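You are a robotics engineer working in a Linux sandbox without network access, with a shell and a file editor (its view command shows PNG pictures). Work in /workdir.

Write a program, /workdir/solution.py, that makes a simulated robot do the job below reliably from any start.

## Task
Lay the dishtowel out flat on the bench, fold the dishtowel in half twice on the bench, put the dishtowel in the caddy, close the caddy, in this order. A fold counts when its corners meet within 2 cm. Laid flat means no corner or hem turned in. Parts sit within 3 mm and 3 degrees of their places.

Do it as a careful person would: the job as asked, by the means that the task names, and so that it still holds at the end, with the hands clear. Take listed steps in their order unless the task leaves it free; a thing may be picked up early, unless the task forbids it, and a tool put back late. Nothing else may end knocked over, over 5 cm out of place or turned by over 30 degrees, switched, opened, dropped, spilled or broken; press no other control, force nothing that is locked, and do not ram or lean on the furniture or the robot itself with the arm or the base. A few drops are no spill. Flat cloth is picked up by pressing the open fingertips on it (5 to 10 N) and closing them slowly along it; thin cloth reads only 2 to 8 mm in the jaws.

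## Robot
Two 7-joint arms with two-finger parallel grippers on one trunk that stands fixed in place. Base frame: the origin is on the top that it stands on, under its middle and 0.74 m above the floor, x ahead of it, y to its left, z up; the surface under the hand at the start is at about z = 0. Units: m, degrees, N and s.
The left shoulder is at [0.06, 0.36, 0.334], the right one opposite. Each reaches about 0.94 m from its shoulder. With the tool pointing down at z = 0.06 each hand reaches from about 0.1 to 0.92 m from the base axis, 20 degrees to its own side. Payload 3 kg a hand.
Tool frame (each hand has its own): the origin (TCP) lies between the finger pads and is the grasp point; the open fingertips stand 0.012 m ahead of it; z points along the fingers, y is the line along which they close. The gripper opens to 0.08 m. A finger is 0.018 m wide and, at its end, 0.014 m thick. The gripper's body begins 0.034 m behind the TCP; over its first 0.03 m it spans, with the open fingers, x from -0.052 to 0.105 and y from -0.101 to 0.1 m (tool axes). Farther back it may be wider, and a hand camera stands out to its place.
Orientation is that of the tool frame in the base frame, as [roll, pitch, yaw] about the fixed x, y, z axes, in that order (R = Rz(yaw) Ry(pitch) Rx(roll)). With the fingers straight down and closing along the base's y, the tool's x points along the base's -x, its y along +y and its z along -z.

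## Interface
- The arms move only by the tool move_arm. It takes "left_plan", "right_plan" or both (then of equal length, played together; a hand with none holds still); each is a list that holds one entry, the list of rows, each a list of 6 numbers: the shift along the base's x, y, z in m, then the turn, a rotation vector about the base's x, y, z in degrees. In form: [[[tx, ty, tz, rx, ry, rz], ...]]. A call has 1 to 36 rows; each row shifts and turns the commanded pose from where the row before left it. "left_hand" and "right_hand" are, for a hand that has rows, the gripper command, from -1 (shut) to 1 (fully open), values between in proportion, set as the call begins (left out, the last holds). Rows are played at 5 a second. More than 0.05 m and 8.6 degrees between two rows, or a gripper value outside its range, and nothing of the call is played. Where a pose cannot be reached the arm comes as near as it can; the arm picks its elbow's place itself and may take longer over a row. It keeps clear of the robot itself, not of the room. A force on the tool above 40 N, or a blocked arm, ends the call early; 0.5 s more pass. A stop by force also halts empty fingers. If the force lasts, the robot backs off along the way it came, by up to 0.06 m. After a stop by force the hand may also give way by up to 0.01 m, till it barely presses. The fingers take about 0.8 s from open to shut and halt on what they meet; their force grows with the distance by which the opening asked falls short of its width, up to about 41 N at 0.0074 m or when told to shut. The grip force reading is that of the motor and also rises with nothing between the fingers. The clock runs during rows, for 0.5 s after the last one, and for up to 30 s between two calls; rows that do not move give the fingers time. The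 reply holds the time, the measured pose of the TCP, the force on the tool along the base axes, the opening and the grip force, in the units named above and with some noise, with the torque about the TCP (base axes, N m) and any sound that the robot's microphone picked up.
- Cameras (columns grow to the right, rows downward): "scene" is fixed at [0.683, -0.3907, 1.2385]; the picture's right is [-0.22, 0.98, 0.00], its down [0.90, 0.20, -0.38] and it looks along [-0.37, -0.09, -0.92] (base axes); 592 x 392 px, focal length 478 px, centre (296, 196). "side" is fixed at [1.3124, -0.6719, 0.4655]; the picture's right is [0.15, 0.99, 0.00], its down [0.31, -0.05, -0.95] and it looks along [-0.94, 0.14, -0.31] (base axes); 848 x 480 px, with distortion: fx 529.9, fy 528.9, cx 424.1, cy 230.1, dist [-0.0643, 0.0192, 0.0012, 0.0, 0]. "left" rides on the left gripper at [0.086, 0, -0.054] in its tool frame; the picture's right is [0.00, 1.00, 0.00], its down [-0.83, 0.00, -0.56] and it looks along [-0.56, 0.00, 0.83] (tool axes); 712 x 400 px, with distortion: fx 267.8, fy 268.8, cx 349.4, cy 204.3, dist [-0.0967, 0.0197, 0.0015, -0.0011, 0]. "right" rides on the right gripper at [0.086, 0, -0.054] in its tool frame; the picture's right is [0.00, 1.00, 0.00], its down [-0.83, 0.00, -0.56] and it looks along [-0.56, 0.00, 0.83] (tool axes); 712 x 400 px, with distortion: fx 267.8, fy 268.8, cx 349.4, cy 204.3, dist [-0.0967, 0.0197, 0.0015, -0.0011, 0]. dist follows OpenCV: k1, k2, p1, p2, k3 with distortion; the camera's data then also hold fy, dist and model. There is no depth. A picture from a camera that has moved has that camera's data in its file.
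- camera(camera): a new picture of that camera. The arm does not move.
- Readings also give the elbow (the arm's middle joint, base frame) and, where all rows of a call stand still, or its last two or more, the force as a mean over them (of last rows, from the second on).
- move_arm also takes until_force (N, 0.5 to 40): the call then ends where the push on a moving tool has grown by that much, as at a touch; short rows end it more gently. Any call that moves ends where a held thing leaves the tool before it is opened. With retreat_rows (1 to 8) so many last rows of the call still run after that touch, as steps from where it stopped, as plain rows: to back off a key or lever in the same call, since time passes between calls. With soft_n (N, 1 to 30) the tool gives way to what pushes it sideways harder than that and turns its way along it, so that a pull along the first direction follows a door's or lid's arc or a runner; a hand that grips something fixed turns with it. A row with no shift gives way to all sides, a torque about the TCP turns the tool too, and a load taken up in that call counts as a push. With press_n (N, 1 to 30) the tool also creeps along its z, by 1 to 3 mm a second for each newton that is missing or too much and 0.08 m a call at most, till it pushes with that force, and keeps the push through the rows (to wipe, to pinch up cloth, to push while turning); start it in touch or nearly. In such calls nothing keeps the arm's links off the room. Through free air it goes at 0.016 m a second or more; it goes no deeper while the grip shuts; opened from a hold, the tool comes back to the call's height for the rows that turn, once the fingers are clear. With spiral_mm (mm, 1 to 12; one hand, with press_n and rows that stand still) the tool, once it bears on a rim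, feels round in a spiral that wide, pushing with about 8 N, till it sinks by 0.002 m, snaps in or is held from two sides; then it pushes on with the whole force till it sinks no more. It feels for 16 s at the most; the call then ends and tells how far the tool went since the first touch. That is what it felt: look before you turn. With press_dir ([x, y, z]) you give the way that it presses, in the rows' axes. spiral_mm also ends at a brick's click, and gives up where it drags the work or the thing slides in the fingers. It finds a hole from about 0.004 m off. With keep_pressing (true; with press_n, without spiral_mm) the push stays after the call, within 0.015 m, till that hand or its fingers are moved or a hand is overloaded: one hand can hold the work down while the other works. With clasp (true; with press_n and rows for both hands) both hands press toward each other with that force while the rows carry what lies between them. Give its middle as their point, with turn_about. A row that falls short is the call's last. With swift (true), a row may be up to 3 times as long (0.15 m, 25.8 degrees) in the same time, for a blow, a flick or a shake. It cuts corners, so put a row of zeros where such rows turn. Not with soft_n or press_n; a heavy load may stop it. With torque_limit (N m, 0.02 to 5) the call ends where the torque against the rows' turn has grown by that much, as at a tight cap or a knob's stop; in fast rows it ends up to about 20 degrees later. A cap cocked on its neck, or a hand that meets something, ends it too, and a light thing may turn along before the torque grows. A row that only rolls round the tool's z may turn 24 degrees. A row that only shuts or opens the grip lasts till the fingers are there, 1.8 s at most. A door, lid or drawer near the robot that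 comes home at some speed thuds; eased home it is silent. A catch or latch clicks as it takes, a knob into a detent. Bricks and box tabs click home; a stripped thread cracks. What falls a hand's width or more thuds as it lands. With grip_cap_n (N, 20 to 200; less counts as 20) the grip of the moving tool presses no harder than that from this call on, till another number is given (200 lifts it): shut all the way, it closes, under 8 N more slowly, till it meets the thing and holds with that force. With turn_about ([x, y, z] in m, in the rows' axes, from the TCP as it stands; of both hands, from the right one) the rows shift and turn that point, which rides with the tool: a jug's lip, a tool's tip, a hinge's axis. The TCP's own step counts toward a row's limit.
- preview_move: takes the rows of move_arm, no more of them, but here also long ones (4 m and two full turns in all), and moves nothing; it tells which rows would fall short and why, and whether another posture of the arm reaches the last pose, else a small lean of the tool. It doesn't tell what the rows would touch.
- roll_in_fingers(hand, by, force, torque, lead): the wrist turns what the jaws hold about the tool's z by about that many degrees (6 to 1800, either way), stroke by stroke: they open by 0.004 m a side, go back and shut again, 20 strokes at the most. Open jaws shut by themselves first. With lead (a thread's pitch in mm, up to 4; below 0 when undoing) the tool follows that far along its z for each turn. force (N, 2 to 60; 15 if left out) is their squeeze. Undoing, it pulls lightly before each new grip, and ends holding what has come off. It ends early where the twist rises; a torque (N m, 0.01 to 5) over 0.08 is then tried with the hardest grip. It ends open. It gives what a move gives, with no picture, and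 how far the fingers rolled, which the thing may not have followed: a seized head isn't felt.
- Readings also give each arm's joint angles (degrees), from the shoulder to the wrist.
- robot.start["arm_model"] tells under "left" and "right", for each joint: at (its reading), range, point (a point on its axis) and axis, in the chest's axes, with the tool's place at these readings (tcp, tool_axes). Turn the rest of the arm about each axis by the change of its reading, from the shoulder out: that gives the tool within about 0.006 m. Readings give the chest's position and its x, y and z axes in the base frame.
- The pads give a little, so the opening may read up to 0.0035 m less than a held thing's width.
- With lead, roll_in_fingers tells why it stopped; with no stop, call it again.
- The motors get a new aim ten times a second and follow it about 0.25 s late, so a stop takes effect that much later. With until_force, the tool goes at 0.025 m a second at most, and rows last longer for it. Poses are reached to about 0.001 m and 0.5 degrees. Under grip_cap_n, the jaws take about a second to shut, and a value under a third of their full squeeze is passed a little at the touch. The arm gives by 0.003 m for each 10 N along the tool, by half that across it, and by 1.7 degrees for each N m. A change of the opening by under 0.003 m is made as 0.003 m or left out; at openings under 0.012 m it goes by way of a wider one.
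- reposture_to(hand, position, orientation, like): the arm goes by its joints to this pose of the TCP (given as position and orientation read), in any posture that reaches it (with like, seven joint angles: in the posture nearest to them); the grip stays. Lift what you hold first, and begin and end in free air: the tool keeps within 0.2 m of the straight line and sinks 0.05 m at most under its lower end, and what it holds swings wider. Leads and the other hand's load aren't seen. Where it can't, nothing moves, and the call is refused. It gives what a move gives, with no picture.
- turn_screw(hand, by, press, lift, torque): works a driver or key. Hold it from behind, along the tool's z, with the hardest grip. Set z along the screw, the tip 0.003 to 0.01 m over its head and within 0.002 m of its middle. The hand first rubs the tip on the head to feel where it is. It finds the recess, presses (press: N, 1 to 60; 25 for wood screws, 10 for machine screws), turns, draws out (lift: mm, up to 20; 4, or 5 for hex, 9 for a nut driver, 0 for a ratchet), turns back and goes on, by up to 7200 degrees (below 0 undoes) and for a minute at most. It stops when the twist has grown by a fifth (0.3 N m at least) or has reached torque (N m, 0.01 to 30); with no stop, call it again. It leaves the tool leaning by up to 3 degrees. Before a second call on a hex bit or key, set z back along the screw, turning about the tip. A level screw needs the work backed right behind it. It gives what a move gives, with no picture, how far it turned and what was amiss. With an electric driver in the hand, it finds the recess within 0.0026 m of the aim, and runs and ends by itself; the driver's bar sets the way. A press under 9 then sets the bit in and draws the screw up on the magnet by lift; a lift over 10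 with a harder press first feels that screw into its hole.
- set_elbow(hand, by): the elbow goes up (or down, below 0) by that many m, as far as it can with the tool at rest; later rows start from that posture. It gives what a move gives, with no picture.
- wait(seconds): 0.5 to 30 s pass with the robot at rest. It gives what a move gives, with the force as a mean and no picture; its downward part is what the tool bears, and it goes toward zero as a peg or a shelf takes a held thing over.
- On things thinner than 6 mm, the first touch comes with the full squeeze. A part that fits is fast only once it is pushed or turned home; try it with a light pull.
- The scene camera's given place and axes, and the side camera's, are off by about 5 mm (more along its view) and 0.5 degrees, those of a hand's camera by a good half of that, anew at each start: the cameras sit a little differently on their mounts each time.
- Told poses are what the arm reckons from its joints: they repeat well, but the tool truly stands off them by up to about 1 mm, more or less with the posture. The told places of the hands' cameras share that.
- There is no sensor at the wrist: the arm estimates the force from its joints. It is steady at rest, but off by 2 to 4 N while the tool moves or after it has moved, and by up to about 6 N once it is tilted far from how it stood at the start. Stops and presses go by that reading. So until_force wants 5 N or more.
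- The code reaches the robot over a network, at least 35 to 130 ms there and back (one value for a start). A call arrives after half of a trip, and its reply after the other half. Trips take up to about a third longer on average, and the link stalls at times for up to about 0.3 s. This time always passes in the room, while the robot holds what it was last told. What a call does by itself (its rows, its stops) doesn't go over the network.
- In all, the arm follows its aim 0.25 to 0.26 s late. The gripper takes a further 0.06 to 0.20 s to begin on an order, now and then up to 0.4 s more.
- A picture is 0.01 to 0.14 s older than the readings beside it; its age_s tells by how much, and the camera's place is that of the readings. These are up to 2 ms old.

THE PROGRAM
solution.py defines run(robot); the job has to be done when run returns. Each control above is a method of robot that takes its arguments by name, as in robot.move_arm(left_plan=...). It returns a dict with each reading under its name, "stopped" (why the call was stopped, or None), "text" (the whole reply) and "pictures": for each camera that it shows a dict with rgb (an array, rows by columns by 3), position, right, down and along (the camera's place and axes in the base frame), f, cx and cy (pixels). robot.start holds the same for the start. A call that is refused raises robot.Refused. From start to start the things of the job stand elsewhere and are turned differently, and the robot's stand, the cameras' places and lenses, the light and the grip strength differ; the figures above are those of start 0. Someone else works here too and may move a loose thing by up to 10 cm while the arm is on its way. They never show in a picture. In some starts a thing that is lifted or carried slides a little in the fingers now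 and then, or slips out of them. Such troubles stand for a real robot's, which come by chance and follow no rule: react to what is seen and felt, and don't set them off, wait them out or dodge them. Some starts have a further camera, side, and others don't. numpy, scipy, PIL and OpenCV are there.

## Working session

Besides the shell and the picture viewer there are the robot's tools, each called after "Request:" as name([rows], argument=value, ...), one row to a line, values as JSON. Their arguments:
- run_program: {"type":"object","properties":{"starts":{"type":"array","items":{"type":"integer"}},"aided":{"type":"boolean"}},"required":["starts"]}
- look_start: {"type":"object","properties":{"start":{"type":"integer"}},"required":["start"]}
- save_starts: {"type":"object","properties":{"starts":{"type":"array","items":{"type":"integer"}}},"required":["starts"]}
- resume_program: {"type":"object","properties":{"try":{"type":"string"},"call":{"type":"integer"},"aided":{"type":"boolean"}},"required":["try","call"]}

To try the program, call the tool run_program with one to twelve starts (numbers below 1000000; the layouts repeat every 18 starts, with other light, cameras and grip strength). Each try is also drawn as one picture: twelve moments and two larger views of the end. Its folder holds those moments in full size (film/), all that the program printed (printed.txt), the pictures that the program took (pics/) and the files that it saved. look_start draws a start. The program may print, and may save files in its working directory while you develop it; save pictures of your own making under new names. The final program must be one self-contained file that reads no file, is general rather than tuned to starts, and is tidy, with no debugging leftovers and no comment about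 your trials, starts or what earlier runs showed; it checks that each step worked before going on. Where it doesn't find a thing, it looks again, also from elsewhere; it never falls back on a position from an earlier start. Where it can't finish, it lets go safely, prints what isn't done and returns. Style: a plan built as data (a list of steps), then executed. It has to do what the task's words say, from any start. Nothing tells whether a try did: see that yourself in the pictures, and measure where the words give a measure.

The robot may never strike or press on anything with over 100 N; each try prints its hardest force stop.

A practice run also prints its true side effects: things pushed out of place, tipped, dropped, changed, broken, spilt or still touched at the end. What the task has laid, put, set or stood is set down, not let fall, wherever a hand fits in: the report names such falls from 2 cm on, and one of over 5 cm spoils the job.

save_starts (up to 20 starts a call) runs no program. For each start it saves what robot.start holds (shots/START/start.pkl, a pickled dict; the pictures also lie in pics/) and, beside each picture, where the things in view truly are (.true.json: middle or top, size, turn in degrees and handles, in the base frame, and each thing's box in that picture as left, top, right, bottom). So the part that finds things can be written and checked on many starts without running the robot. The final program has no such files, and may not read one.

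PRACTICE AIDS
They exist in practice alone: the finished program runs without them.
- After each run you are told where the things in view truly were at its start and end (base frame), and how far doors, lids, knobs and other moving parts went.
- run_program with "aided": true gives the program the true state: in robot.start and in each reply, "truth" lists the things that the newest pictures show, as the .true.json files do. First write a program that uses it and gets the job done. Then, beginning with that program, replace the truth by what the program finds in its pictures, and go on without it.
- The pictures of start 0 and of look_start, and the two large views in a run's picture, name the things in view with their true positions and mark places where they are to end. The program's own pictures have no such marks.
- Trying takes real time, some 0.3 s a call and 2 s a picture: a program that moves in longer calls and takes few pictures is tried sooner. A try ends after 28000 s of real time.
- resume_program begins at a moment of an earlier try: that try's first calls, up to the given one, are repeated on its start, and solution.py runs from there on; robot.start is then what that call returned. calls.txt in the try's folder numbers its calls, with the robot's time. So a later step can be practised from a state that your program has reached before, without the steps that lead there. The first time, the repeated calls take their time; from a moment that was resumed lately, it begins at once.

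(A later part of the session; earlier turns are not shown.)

View /workdir/m1.png

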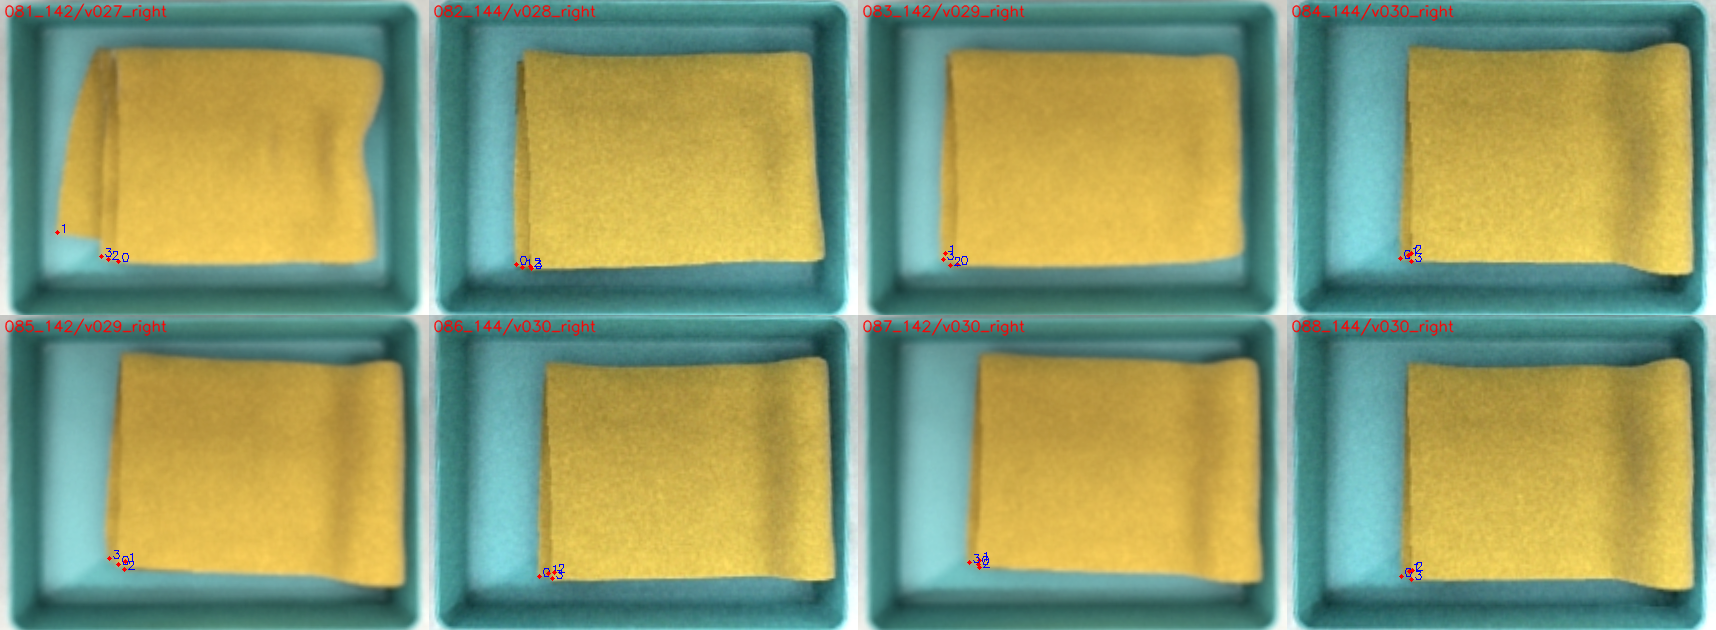

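```bash
cd /workdir && cat build && wc -l src/*.py && cat src/c_job.py
```

```text
#!/bin/bash
cd /workdir
if [ "$1" = final ]; then cat src/a_motion.py src/b_vision.py src/c_job.py | grep -v '# dev$' > solution.py
else cat src/a_motion.py src/b_vision.py dev/dbg.py src/c_job.py $1 > solution.py; fi
python3 -c "import ast;ast.parse(open('solution.py').read())" && wc solution.py
  235 src/a_motion.py
  293 src/b_vision.py
  604 src/c_job.py
 1132 total
# ---------------------------------------------------------------- the job

# The towel is worked on with its length along y, where both hands reach its ends.
WORK = np.array([0.38, -0.44])
HANG = at((0.41, -0.225), 0.55)
LEFT_END = -0.235
FREE_Y = -0.70
LID_ASIDE = Box(np.array([0.40, -0.81]), 0.0)
CADDY_IN_LINE = Box(np.array([0.39, 0.06]), -90.0)
PARKED = {"left": at((0.48, 0.40), 0.30, -40), "right": at((0.42, -0.55), 0.30)}
LOOKOUTS = [(0.35, -0.40), (0.10, -0.75), (0.35, 0.0), (0.35, -0.75), (0.25, -0.20), (0.35, 0.20)]
HANDLE_HEIGHT = 0.029
LID_SEAT = 0.047
CLOSED_HEIGHTS = (0.0, 0.059)
CADDY_FLOOR = 0.004
RIM = BOX_HEIGHTS["caddy"][1]
PRESS = 9.0
CORNERS_MEET = 0.02

# Ways (x, z) of two hands that lay down what hangs between them; True: towards the robot.
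DIAGONAL_WAYS = {True: [(0.47, 0.31), (0.51, 0.27), (0.48, 0.19), (0.40, 0.10), (0.285, 0.045)],
                 False: [(0.32, 0.31), (0.27, 0.27), (0.31, 0.19), (0.38, 0.10), (0.50, 0.045)]}
HEM_WAYS = {True: [(0.48, 0.33), (0.53, 0.31), (0.52, 0.26), (0.45, 0.19), (0.34, 0.09), (0.275, 0.035)],
            False: [(0.32, 0.33), (0.275, 0.30), (0.28, 0.25), (0.34, 0.18), (0.44, 0.08), (0.495, 0.035)]}
# A towel that is already spread may end with its pinched corners over the bench's edge, where they drop open.
EDGE_WAY = HEM_WAYS[False][:-1] + [(0.545, 0.035)]
BACK_HEM = 0.226
# The doubled towel is drawn back over the bench's edge, which straightens both of its layers.
CREASE_WAY = [(0.45, 0.10), (0.52, 0.18), (0.59, 0.18), (0.59, 0.10), (0.52, 0.085), (0.42, 0.06), (0.345, 0.035)]
# The way (along the caddy from its middle, z) of the hand that draws the folded towel into it.
STOW_WAY = [(-0.35, 0.05), (-0.23, 0.105), (-0.09, 0.105), (-0.02, 0.085), (0.04, 0.06), (0.075, 0.045), (0.082, 0.034)]


class Job:
    def __init__(self, robot):
        self.arms = Arms(robot)
        self.mounts = {hand: np.zeros(6) for hand in HANDS}
        self.casts = {}
        self.boxes = {}
        self.towel_spot = None
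        self.caddy_home = None
        self.wall = -0.96
        self.most_spread = CORNERS_MEET - 0.002

    # ------------------------------------------------------------ looking

    def picture(self, hand):
        picture = self.arms.call("camera", camera=hand)["pictures"][hand]
        if hand not in self.casts:
            self.casts[hand] = colour_cast(picture)
        return View(picture, self.mounts[hand], self.casts[hand])

    def look(self, spot, z=0.30, yaw=0.0):
        xy = np.clip(spot + 0.04 * heading(yaw), [0.0, self.wall + 0.12], [0.52, 0.15])
        self.arms.travel({"right": within_reach("right", at(xy, z, yaw, -22))})
        return self.picture("right")

    def park(self, hand):
        if apart(self.arms.position(hand), PARKED[hand].p) > 0.02:
            self.arms.travel({hand: PARKED[hand]})

    def find_box(self, kind):
        """Looks down on the caddy or its lid, and elsewhere until all of it is in view."""
        self.park("left")
        known = self.boxes.get(kind)
        spots = ([known.centre] if known else []) + [np.array(spot) for spot in LOOKOUTS]
        for count in range(14):
            if not spots:
                break
            spot = spots.pop(0)
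            for shape in self.look(spot, 0.30 + 0.03 * (count % 2)).teal_shapes():
                fits = {name: shape.fit(heights) for name, heights in BOX_HEIGHTS.items()}
                name = min(fits, key=lambda name: fits[name][1])
                box, error = fits[name]
                log('  shape', name, shape.whole, box.centre, box.yaw, {k: round(v[1] * 1000, 1) for k, v in fits.items()})  # dev
                if shape.whole and error < 0.006:
                    self.boxes[name] = Box(box.centre, near(box.yaw, -45, 180))
                    self.wall = min(self.wall, box_corners(box)[:, 1].min())
                    if name == kind and apart(box.centre, spot) < 0.04:
                        log_box(kind, box)  # dev
                        return self.boxes[kind]
                    if name == kind:
                        spots.insert(0, box.centre)
                elif (shape.rough.centre[0] < BENCH_FRONT and apart(shape.rough.centre, spot) > 0.03 and count < 6
                      and all(apart(shape.rough.centre, seen.centre) > 0.15 for seen in self.boxes.values())):
                    spots.insert(0, shape.rough.centre)
        raise Trouble(f"the {kind} is not to be found")

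    def find_towel(self, z=CLOTH):
        self.park("left")
        spots = ([] if self.towel_spot is None else [self.towel_spot]) + [np.array(spot) for spot in LOOKOUTS]
        for spot in spots:
            for again in range(3):
                towel = Outline(self.look(spot, 0.31), z)
                if not towel.area:
                    break
                self.towel_spot = towel.oblong()[0]
                if again == 2 or (towel.whole() and apart(self.towel_spot, spot) < 0.07):
                    self.wall = min(self.wall, towel.ring[:, 1].min() + 0.02)
                    log('TOWEL', towel.area / TOWEL.prod(), *towel.oblong(), np.round([k.flaw for k in towel.corners()[:5]], 1))  # dev
                    return towel
                spot = self.towel_spot
        raise Trouble("the towel is not to be found")

    # ------------------------------------------------------------ cloth in the hands

    def free(self, hand, pose):
        """Whether the hand reaches a pose near the bench, clear of the walls and of the caddy."""
        points, caddy = hand_points(pose), self.boxes["caddy"]
        low = points[points[:, 2] < RIM + 0.004]
        fingers = outside_box(pose.p[:2] + np.outer([-0.035, 0.035], heading(pose.yaw + 90)), caddy)
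        return (reachable(hand, pose) and reachable(hand, lifted(pose, 0.11))
                and points[:, 1].min() > self.wall and points[:, 0].min() > -0.2
                and (outside_box(low, caddy) > 0.004).all() and abs(fingers.sum()) > 0.03 and (abs(fingers) > 0.015).all())

    def corner_grip(self, hand, corner, either_way=False):
        """A free pose in which the fingers gather a corner along its middle line, or None."""
        spot, side = corner.tip + 0.05 * corner.inward, 1 if hand == "right" else -1
        for twist in (0, 18, -18, 35, -35):
            for lean in (0, -20, 20, -35):
                for sign in (side, -side)[:1 + either_way]:
                    yaw = near(bearing(corner.inward) - 90 * sign + twist, easy_yaw(hand, spot))
                    pose = at(spot, FINGERTIP + CLOTH, yaw, lean, 2 * sign)
                    if self.free(hand, pose):
                        return pose
        return None

    def any_grip(self, towel, corners):
        """A grip at the first of these corners that allows one, else anywhere on the towel."""
        for corner in corners:
            pose = self.corner_grip("right", corner, either_way=True)
            if pose:
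                return pose
        for spot in towel.points[np.argsort(-towel.depth[towel.mask])[::150]]:
            for yaw in (0, 90, -90, 45, -45):
                for lean in (0, -20):
                    if self.free("right", at(spot, 0.027, yaw, lean)):
                        return at(spot, 0.027, yaw, lean)
        raise Trouble("the towel is out of reach")

    def touch(self, poses, gap, rumpled=0.0):
        """Presses the open fingertips on the cloth. Onto rumpled cloth they feel their way from that much higher."""
        arms = self.arms
        if not all(poses.values()):
            raise Trouble("there is no room for the hand at the towel")
        log('PINCH', {h: np.r_[q.p, q[1:]].round(3).tolist() for h, q in poses.items()})  # dev
        arms.travel({hand: lifted(pose, 0.11) for hand, pose in poses.items()}, gap)
        arms.move({hand: lifted(pose, pose.p[2] + max(rumpled, 0.012)) for hand, pose in poses.items()})
        if rumpled:
            arms.move({hand: lifted(pose, pose.p[2] - 0.003) for hand, pose in poses.items()}, step=0.004, feel=5)
        else:
            arms.move(poses)
        for _ in range(4):
            arms.rest(poses, 4 if rumpled else 5, press_n=PRESS)
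            if all(arms.push(hand) > PRESS - 2 for hand in poses):
                return

    def pinch(self, poses, gap=0.06, rumpled=0.0):
        """Shuts the fingers along the cloth and tells if all hands have some. If not, they open again."""
        self.touch(poses, gap, rumpled)
        self.arms.rest(poses, gap=0.0)
        if all(self.arms.gap(hand) > 0.0025 for hand in poses):
            return True
        log('NOTE miss')  # dev
        self.arms.rest(poses, gap=gap)
        return False

    def check_hold(self, hands):
        for hand in hands:
            if not self.arms.holds(hand):
                raise Trouble(f"the {hand} hand holds nothing")

    def carry(self, ways, **options):
        touched = self.arms.move(ways, **options)
        self.check_hold(ways)
        return touched

    def release(self, hands, z=0.028):
        self.arms.move({hand: lifted(self.arms.pose(hand), z) for hand in hands})
        self.arms.rest(hands, gap=0.06)
        self.arms.rise(hands)

    def let_go(self):
        """Sets down whatever the hands hold, well on the bench, and lifts them."""
        arms = self.arms
        poses = {hand: arms.pose(hand) for hand in HANDS if arms.holds(hand)}
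        with suppress(Trouble):
            if any(pose.p[2] > 0.12 or pose.p[0] > 0.5 for pose in poses.values()):
                arms.move({hand: at((HANG.p[0], np.clip(pose.p[1], -0.62, -0.25)), 0.12, pose.yaw)
                           for hand, pose in poses.items()}, swing=True)
            if poses:
                arms.move({hand: lifted(arms.pose(hand), 0.028) for hand in poses}, step=0.005, feel=5)
        for hand in HANDS:
            with suppress(Trouble):
                if arms.gap(hand) < 0.03:
                    arms.rest([hand], gap=0.04)
                arms.rise([hand])

    # ------------------------------------------------------------ laying the towel flat

    def hang_and_trail(self):
        """Lets the towel hang from the right hand and lays it down with its lowest point to the left."""
        pose, (x, y, z) = self.arms.pose("right"), HANG.p
        self.carry({"right": [lifted(pose, 0.2), at((x, np.clip(pose.p[1], -0.55, y)), 0.34), HANG]}, swing=True)
        self.arms.travel({"left": at((x, 0.15), 0.19, -90, 48)}, gap=0.08)
        length = float(np.clip(z + 0.01 - self.picture("left").lowest_cloth(HANG.p), 0.2, 0.49))
        log('HANG', length, z - min(c[2] for c in true()['own_corners']) if true() else 0)  # dev
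        self.towel_spot = WORK
        self.carry({"right": [at((x, y + 0.02), length + 0.025), at((x, y - 0.45 * length), 0.58 * length),
                              at((x, y - 0.02 - length), 0.10)]})
        self.arms.raise_elbows(["right"])
        return length

    def outline(self, view, z=CLOTH):
        towel = Outline(view, z)
        if not towel.area:
            raise Trouble("the towel is not in view")
        return towel

    def take_tip(self):
        """The left hand takes the far end of what the right hand has laid down, unless another layer covers it."""
        for _ in range(3):
            self.arms.travel({"left": at((HANG.p[0], LEFT_END + 0.01), 0.24, -80, -10)})
            towel = self.outline(self.picture("left"))
            tip = towel.farthest(self.arms.position("right"))
            tip = next((corner for corner in towel.corners() if corner.flaw < 4 and apart(corner.tip, tip.tip) < 0.03), tip)
            log('TIP', tip.tip, tip.flaw + 100 * towel.is_covered(tip), bearing(tip.inward), apart(tip.tip, self.arms.position('right')))  # dev
            pose = self.corner_grip("left", tip)
            if towel.is_covered(tip) or not pose:
                return False
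            if self.pinch({"left": pose}, rumpled=0.025):
                return True
        return False

    def take_diagonal(self, towel):
        """Gets opposite corners into the hands: the lowest point of a hanging towel is a corner."""
        corners = towel.corners()
        for _ in range(6):
            caught = self.pinch({"right": self.any_grip(towel, corners)}, rumpled=0.055)
            if caught and self.hang_and_trail() > 0.427 and self.take_tip():
                return
            last = self.arms.position("right")
            if caught:
                self.release(["right"], 0.04)
            towel = self.find_towel()
            corners = sorted(towel.corners(), key=lambda corner: corner.flaw - 20 * apart(corner.tip, last))
        raise Trouble("no corner of the towel came to hand")

    def stretch_and_lay(self, way, slack, yaws):
        """Draws the towel taut between the hands, takes both along a way and returns how far apart they are."""
        arms, x, z = self.arms, 0.42, way[0][1]

        def poses(x, z, span):
            return {"left": at((x, LEFT_END), z, yaws[0], 10 * (x > 0.54)), "right": at((x, LEFT_END - span), z, yaws[1], -18)}

        self.carry({hand: [lifted(arms.pose(hand), 0.07), poses(x, 0.2, slack)[hand], poses(x, z, slack)[hand]]
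                    for hand in HANDS}, swing=True)
        arms.raise_elbows(HANDS)
        if not self.carry({"right": poses(x, z, slack + 0.17)["right"]}, step=0.01, feel=5):
            raise Trouble("the towel did not come taut")
        span = arms.position("left")[1] - arms.position("right")[1] - 0.008
        log('SPAN', span)  # dev
        self.towel_spot = WORK
        self.carry({hand: [poses(x, z, span)[hand] for x, z in way] for hand in HANDS}, step=0.04)
        return span

    def long_hem_corner(self, towel, held, span):
        """The corner that a long hem, lying on top, joins to the held one, or None."""
        for corner in towel.corners():
            hem = max(corner.sides, key=lambda side: side @ (held - corner.tip))
            if corner.flaw < 6: log('  cand', corner.tip, 'flaw %.1f dist %.2f off %.3f seen %.2f aim %.2f' % (corner.flaw, apart(corner.tip, held) / span, corner.tip[0] - held[0], towel.hem_in_view(corner.tip, hem), hem @ unit(held - corner.tip)))  # dev
            if (corner.flaw < 4 and 0.66 < apart(corner.tip, held) / span < 1.05 and abs(corner.tip[0] - held[0]) > 0.1
                    and hem @ unit(held - corner.tip) > 0.93 and towel.hem_in_view(corner.tip, hem) > 0.7
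                    and self.corner_grip("right", corner)):
                return corner
        return None

    def lay_by_long_hem(self, towel):
        """Lays the towel down by a diagonal, which shows a long hem, and then by that hem."""
< truncated lines 290-324 >
...inside = left + 0.045 * heading(bearing(along) - 90)
            return {"left": at(inside - 0.045 * along, 0.018, bearing(along) - 260),
                    "right": at(inside - (TOWEL[0] - 0.045) * along, 0.02, bearing(along) - 90, -15)}

        self.touch(poses(hem["left"].tip, unit(hem["left"].tip - hem["right"].tip)), 0.03)
        goals = poses(np.array([BACK_HEM, LEFT_END]), heading(90))
        self.arms.move({hand: lifted(goals[hand], self.arms.position(hand)[2]) for hand in HANDS}, step=0.01,
                       press_n=PRESS - 2, press_dir=[0, 0, -1])
        self.arms.rise(HANDS)

    def lay_again(self, towel, hem):
        for hand in ("right", "left"):
            self.pinch({hand: self.corner_grip(hand, hem[hand])}, rumpled=0.015)
            self.check_hold([hand])
        backward = towel.centre[0] > (hem["left"].tip[0] + hem["right"].tip[0]) / 2
        log('LAY', 'backward' if backward else 'forward', 'again')  # dev
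        self.lay_by_hem(backward, towel.area > 0.9 * TOWEL.prod())

    def lay_by_hem(self, backward, over_edge=False):
        slack = min(apart(self.arms.position("left"), self.arms.position("right")) - 0.02, 0.27)
        way = EDGE_WAY if over_edge and not backward else HEM_WAYS[bool(backward)]
        self.stretch_and_lay(way, slack, (0, -30) if backward else (-15, 15))
        self.release(HANDS)

    def lay_flat(self):
        for _ in range(9):
            towel = self.find_towel()
            log_corners('flat?')  # dev
            if self.crease_grips(towel):
                return
            hem = self.open_hem(towel)
            if not hem:
                self.lay_by_long_hem(towel)
            elif towel.overhangs(hem["left"].tip, hem["right"].tip):
                log('LAY draw first')  # dev
                self.draw_back(hem)
            else:
                self.lay_again(towel, hem)
        raise Trouble("the towel does not lie flat")

    # ------------------------------------------------------------ folding

    def crease_grips(self, towel):
        """Grips at the middles of the short hems; None unless the towel lies flat and handy."""
        centre, along = towel.oblong()[:2]
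        if not towel.is_flat() or along[1] < 0.9:
            return None
        front, grips = heading(bearing(along) - 90), {}
        for hand, sign, shift in (("left", 1, 0.002), ("right", -1, 0.0035)):
            middle = (towel.end(sign * along, front) + towel.end(sign * along, -front)) / 2
            poses = (at(middle - sign * 0.03 * along + shift * front, FINGERTIP + 1.5 * CLOTH,
                        bearing(along) - 176, lean) for lean in (0, -10))
            grips[hand] = next((pose for pose in poses if self.free(hand, pose)), None)
        return grips if all(grips.values()) else None

    def fold_lengthwise(self):
        """Lifts the towel by its middle line, so that it hangs double, and lays it down so."""
        grips = self.crease_grips(self.find_towel())
        if not grips:
            raise Spoilt("the towel no longer lies flat")
        self.pinch(grips)
        self.check_hold(HANDS)
        span, left_y = apart(grips["left"].p, grips["right"].p), LEFT_END - 0.015
        self.carry({"left": [at((x, left_y), z, -90, 15 * (x > BENCH_FRONT)) for x, z in CREASE_WAY],
                    "right": [at((x, left_y - span), z, -90) for x, z in CREASE_WAY]}, step=0.03)
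        self.release(HANDS)
        self.towel_spot = WORK + [0.01, 0.0]

    def find_folded(self, folds, floor=0.0):
        """The folded towel, after a close look at the places where its corners have to meet."""
        z = floor + 2 ** folds * CLOTH
        towel = self.find_towel(z)
        log_corners('folded %d' % (2 ** folds + (floor > 0))); log_spread(2 ** folds + (floor > 0))  # dev
        along, length, width = towel.oblong()[1:]
        front = heading(bearing(along) - 90)
        if np.abs([length, width] - TOWEL / [folds, 2]).max() > 0.035 or along[1] < 0.9 or not towel.is_smooth(0.026):
            raise Spoilt("the towel is not folded as it should be")
        for outward in (along, -along)[folds - 1:]:
            view = self.look(towel.end(outward, front) + [0.01, 0.0], 0.11)
            spread = self.outline(view, z).corner_spread(outward, front)
            log('CLOSE', 2 ** folds + (floor > 0), '~%.0f' % (spread * 1000))  # dev
            if spread > self.most_spread:
                self.most_spread = min(self.most_spread + 0.001, CORNERS_MEET)
                raise Spoilt("the corners of the folded towel do not meet")
        return towel

    def fold_across(self):
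        """Carries the strip's left end over onto its right end."""
        strip = self.find_folded(1)
        along = strip.oblong()[1]
        yaw = bearing(along) - 90
        front, gap = heading(yaw), 0.055
        inset = TOWEL[1] / 4 * front
        self.pinch({"right": at(strip.end(along, front) - inset - (gap / 2 - 0.003) * along, 0.02, yaw, 0, -6)}, gap)
        self.check_hold(["right"])
        middle = strip.end(-along, front) - inset + (TOWEL[0] / 2 + 0.017) * along
        self.carry({"right": [at(middle + 0.09 * along, 0.08, yaw), at(middle, 0.166, yaw)]}, step=0.03)
        end = self.outline(self.picture("right"), 2 * CLOTH).end(-along, front) - inset - 0.005 * front
        log('END', end + inset)  # dev
        goal = end + (gap - 0.01) * along
        self.carry({"right": [at(end + 0.125 * along, 0.09, yaw, 0, 8), at(goal, 0.042, yaw, 0, 12)]}, step=0.03)
        log('GOAL', goal)  # dev
        self.arms.rest(["right"], gap=0.05)
        self.arms.move({"right": [at(goal - 0.023 * along, 0.06, yaw), at(goal - 0.043 * along, 0.11, yaw)]})
        self.towel_spot = end + TOWEL[0] / 4 * along

    # ------------------------------------------------------------ caddy and lid

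    def take(self, hand, pose, gap, width):
        """Comes down on a rigid part that should read about this width in the jaws."""
        self.arms.travel({hand: lifted(pose, 0.12)}, gap)
        self.arms.move({hand: lifted(pose, pose.p[2] + 0.028)})
        if self.arms.move({hand: pose}, step=0.005, feel=6):
            raise Trouble("something is in the way of the fingers")
        self.arms.rest([hand], gap=0.0)
        if not width[0] < self.arms.gap(hand) < width[1]:
            raise Trouble("the fingers missed their hold")

    def slide_caddy(self, goal, tolerance):
        """Slides the caddy along the bench by a long wall, aiming off by as much as the last slide missed."""
        def hold(box):
            return at(box.centre + (BOX[1] / 2 - 0.0015) * heading(box.yaw + 90), 0.048, box.yaw, -10)

        aim = goal
        for count in range(7):
            caddy = self.find_box("caddy")
            miss, turn = goal.centre - caddy.centre, near(goal.yaw - caddy.yaw, 0, 180)
            if np.linalg.norm(miss) < tolerance + 0.0006 * max(count - 2, 0) and abs(turn) < 2:
                return caddy
            if count and np.linalg.norm(miss) < 0.008:
                aim = Box(aim.centre + 0.5 * miss, aim.yaw + 0.5 * turn)
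            self.park("right")
            self.take("left", hold(caddy), 0.03, (0.0012, 0.008))
            shares = np.linspace(0, 1, 2 + int(abs(aim.yaw - caddy.yaw) / 7))[1:]
            self.carry({"left": [hold(Box(caddy.centre + t * (aim.centre - caddy.centre),
                                          caddy.yaw + t * (aim.yaw - caddy.yaw))) for t in shares]}, step=0.025)
            self.arms.rest(["left"], gap=0.03)
            self.boxes["caddy"] = goal
        raise Trouble("the caddy does not stay where it is put")

    def take_lid(self, lid, level=0.0):
        """Takes the lid by its handle. Returns a function that gives the hand's pose for a place of the lid."""
        self.take("right", at(lid.centre, level + HANDLE_HEIGHT, lid.yaw), 0.05, (0.01, 0.022))
        grip = self.arms.pose("right")
        ahead = (grip.p[:2] - lid.centre) @ heading(lid.yaw)
        return lambda centre, z, yaw: at(centre + ahead * heading(yaw), grip.p[2] - level + z, yaw)

    def lower_lid(self, pose, reserve=0.004):
        """Lowers the lid until it rests. Returns how far above the pose that is."""
        self.carry({"right": lifted(pose, pose.p[2] - reserve)}, step=0.002, feel=6)
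        return self.arms.position("right")[2] - pose.p[2]

    def leave_lid(self):
        self.arms.rest(["right"], gap=0.05)
        self.arms.rise(["right"], 0.14)

    def put_lid_aside(self, holding, way):
        """Carries the lid along a way, turns it where it has room, and sets it down."""
        spot = LID_ASIDE.centre
        self.carry({"right": way + [holding(way[-1].p[:2], 0.008, 0.0), holding(spot, 0.008, 0.0)]}, step=0.025)
        self.lower_lid(holding(spot, 0.0, 0.0), 0.012)
        self.leave_lid()
        self.boxes["lid"] = LID_ASIDE

    def survey(self):
        """Finds the caddy and its lid, and from several views how the right camera sits."""
        caddy = self.find_box("caddy")
        shapes = []
        for z, yaw in ((0.29, 0), (0.24, 90), (0.34, 170)):
            shapes += [shape for shape in self.look(caddy.centre, z, yaw).teal_shapes()
                       if apart(shape.rough.centre, caddy.centre) < 0.03]
        if len(shapes) < 3:
            raise Trouble("the caddy has not kept its place")
        self.mounts["right"] = camera_mount(shapes, caddy, BOX_HEIGHTS["caddy"])
        log('MOUNT', self.mounts['right'] * 1000, [round(s.fit(BOX_HEIGHTS['caddy'])[1] * 1000, 2) for s in shapes])  # dev
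        self.caddy_home = self.find_box("caddy")

    def make_room(self):
        self.slide_caddy(CADDY_IN_LINE, 0.012)
        for _ in range(3):
            lid = self.find_box("lid")
            if box_corners(lid)[:, 1].max() < FREE_Y:
                return
            holding, clearing = self.take_lid(lid), np.array([LID_ASIDE.centre[0], max(lid.centre[1], -0.76)])
            self.put_lid_aside(holding, [holding(lid.centre, 0.008, lid.yaw), holding(clearing, 0.008, lid.yaw)])
        raise Trouble("the lid is in the way")

    def lies_in(self, towel, caddy):
        return outside_box(towel.ring, caddy).max() < 0

    def stow(self):
        """Draws the folded towel by its fold into the caddy, which stands in line with it."""
        caddy = self.slide_caddy(CADDY_IN_LINE, 0.012)
        packet = self.find_folded(2)
        if self.lies_in(packet, caddy):
            return
        if outside_box(packet.ring, caddy).min() < 0.12:
            raise Spoilt("the towel lies too near the caddy")
        centre, along = packet.oblong()[:2]
        front, gap = heading(bearing(along) - 90), 0.06
        spine = centre + ((packet.end(along, front) - centre) @ along) * along
        self.pinch({"right": at(spine - (gap / 2 - 0.003) * along, 0.025, bearing(front), 0, -12)}, gap)
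        self.check_hold(["right"])
        self.carry({"right": [at(caddy.centre - shift * heading(caddy.yaw), z, caddy.yaw + 90, 0,
                                 -12 * min(1, (z - 0.02) / 0.06)) for shift, z in STOW_WAY]}, step=0.02)
        self.arms.rest(["right"], gap=0.04)
        self.towel_spot = caddy.centre
        if not self.lies_in(self.find_folded(2, CADDY_FLOOR), self.find_box("caddy")):
            raise Spoilt("the towel does not lie inside the caddy")

    def is_closed(self):
        """Whether the lid hides the towel and lies level in its seat, with no part of the caddy showing beside it."""
        caddy = self.caddy_home
        view = self.look(caddy.centre + [0.02, 0.0], 0.27)
        for shape in view.teal_shapes():
            if apart(shape.rough.centre, caddy.centre) < 0.03 and not Outline(view, RIM).area:
                misfit = shape.misfit(shape.fit(CLOSED_HEIGHTS)[0], CLOSED_HEIGHTS)
                log('LID off', np.percentile(misfit, [10, 50, 90]) * 1000, true('caddy lid')['foot_top_z'] if true('caddy lid') else '')  # dev
                return np.percentile(misfit, 90) < 0.0018
        return False

    def seat_lid(self, holding, caddy):
        """Lowers the lid onto the caddy at places a little apart, until it sinks into its seat."""
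        for shift in [np.zeros(2)] + [0.0018 * heading(angle) for angle in (0, 180, 90, 270, 45, 225, 135, 315)]:
            self.carry({"right": [holding(caddy.centre + shift, RIM + z, caddy.yaw) for z in (0.012, 0.005)]})
            height = self.lower_lid(holding(caddy.centre + shift, LID_SEAT, caddy.yaw))
            log('LID height', height * 1000)  # dev
            if not 0.002 < height < 0.0095:
                return abs(height) < 0.002
        return False

    def close_caddy(self):
        """Slides the caddy home and sets the lid on it; a lid that finds no seat goes back onto the bench."""
        if self.is_closed():
            return
        caddy, lid = self.slide_caddy(self.caddy_home, 0.0016), self.find_box("lid")
        log_spread(6)  # dev
        holding, yaw, above = self.take_lid(lid), caddy.yaw, RIM + 0.018
        beside = np.array([LID_ASIDE.centre[0], box_corners(caddy)[:, 1].min() - 0.14])
        self.carry({"right": [holding(lid.centre, 0.012, lid.yaw), holding(beside, 0.012, yaw), holding(beside, above, yaw),
                              holding(caddy.centre, above, yaw)]}, step=0.03)
        if self.seat_lid(holding, caddy):
            self.leave_lid()
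            if self.is_closed():
                log_spread(9)  # dev
                return
            holding = self.take_lid(caddy, LID_SEAT + 0.003)
        self.put_lid_aside(holding, [holding(caddy.centre, above, yaw), holding(beside, above, yaw)])
        raise Trouble("the lid does not go into its seat")

    def withdraw(self):
        for hand in HANDS:
            self.park(hand)


# ---------------------------------------------------------------- the plan

Step = namedtuple("Step", "what action")

PLAN = [
    Step("find the caddy", Job.survey),
    Step("make room on the bench", Job.make_room),
    Step("lay the towel flat", Job.lay_flat),
    Step("fold the towel once", Job.fold_lengthwise),
    Step("fold the towel again", Job.fold_across),
    Step("put the towel in the caddy", Job.stow),
    Step("put the caddy back and close it", Job.close_caddy),
    Step("take the hands away", Job.withdraw),
]
FRESH_START = 1
MOST_SETBACKS = 20


def run(robot):
    robot = Spy(robot)  # dev
    job, index, setbacks = Job(robot), 0, 0
    while index < len(PLAN):
        try:
            log('STEP', PLAN[index].what)  # dev
            PLAN[index].action(job)
            index += 1
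        except Trouble as trouble:
            log('TROUBLE', type(trouble).__name__, trouble)  # dev
            job.let_go()
            setbacks += 1
            if isinstance(trouble, Spoilt):
                index = FRESH_START
            if setbacks > MOST_SETBACKS:
                print(f"Stopped: {trouble}. Not done: {', '.join(step.what for step in PLAN[index:])}.")
                return
        except Enough: return  # dev
```

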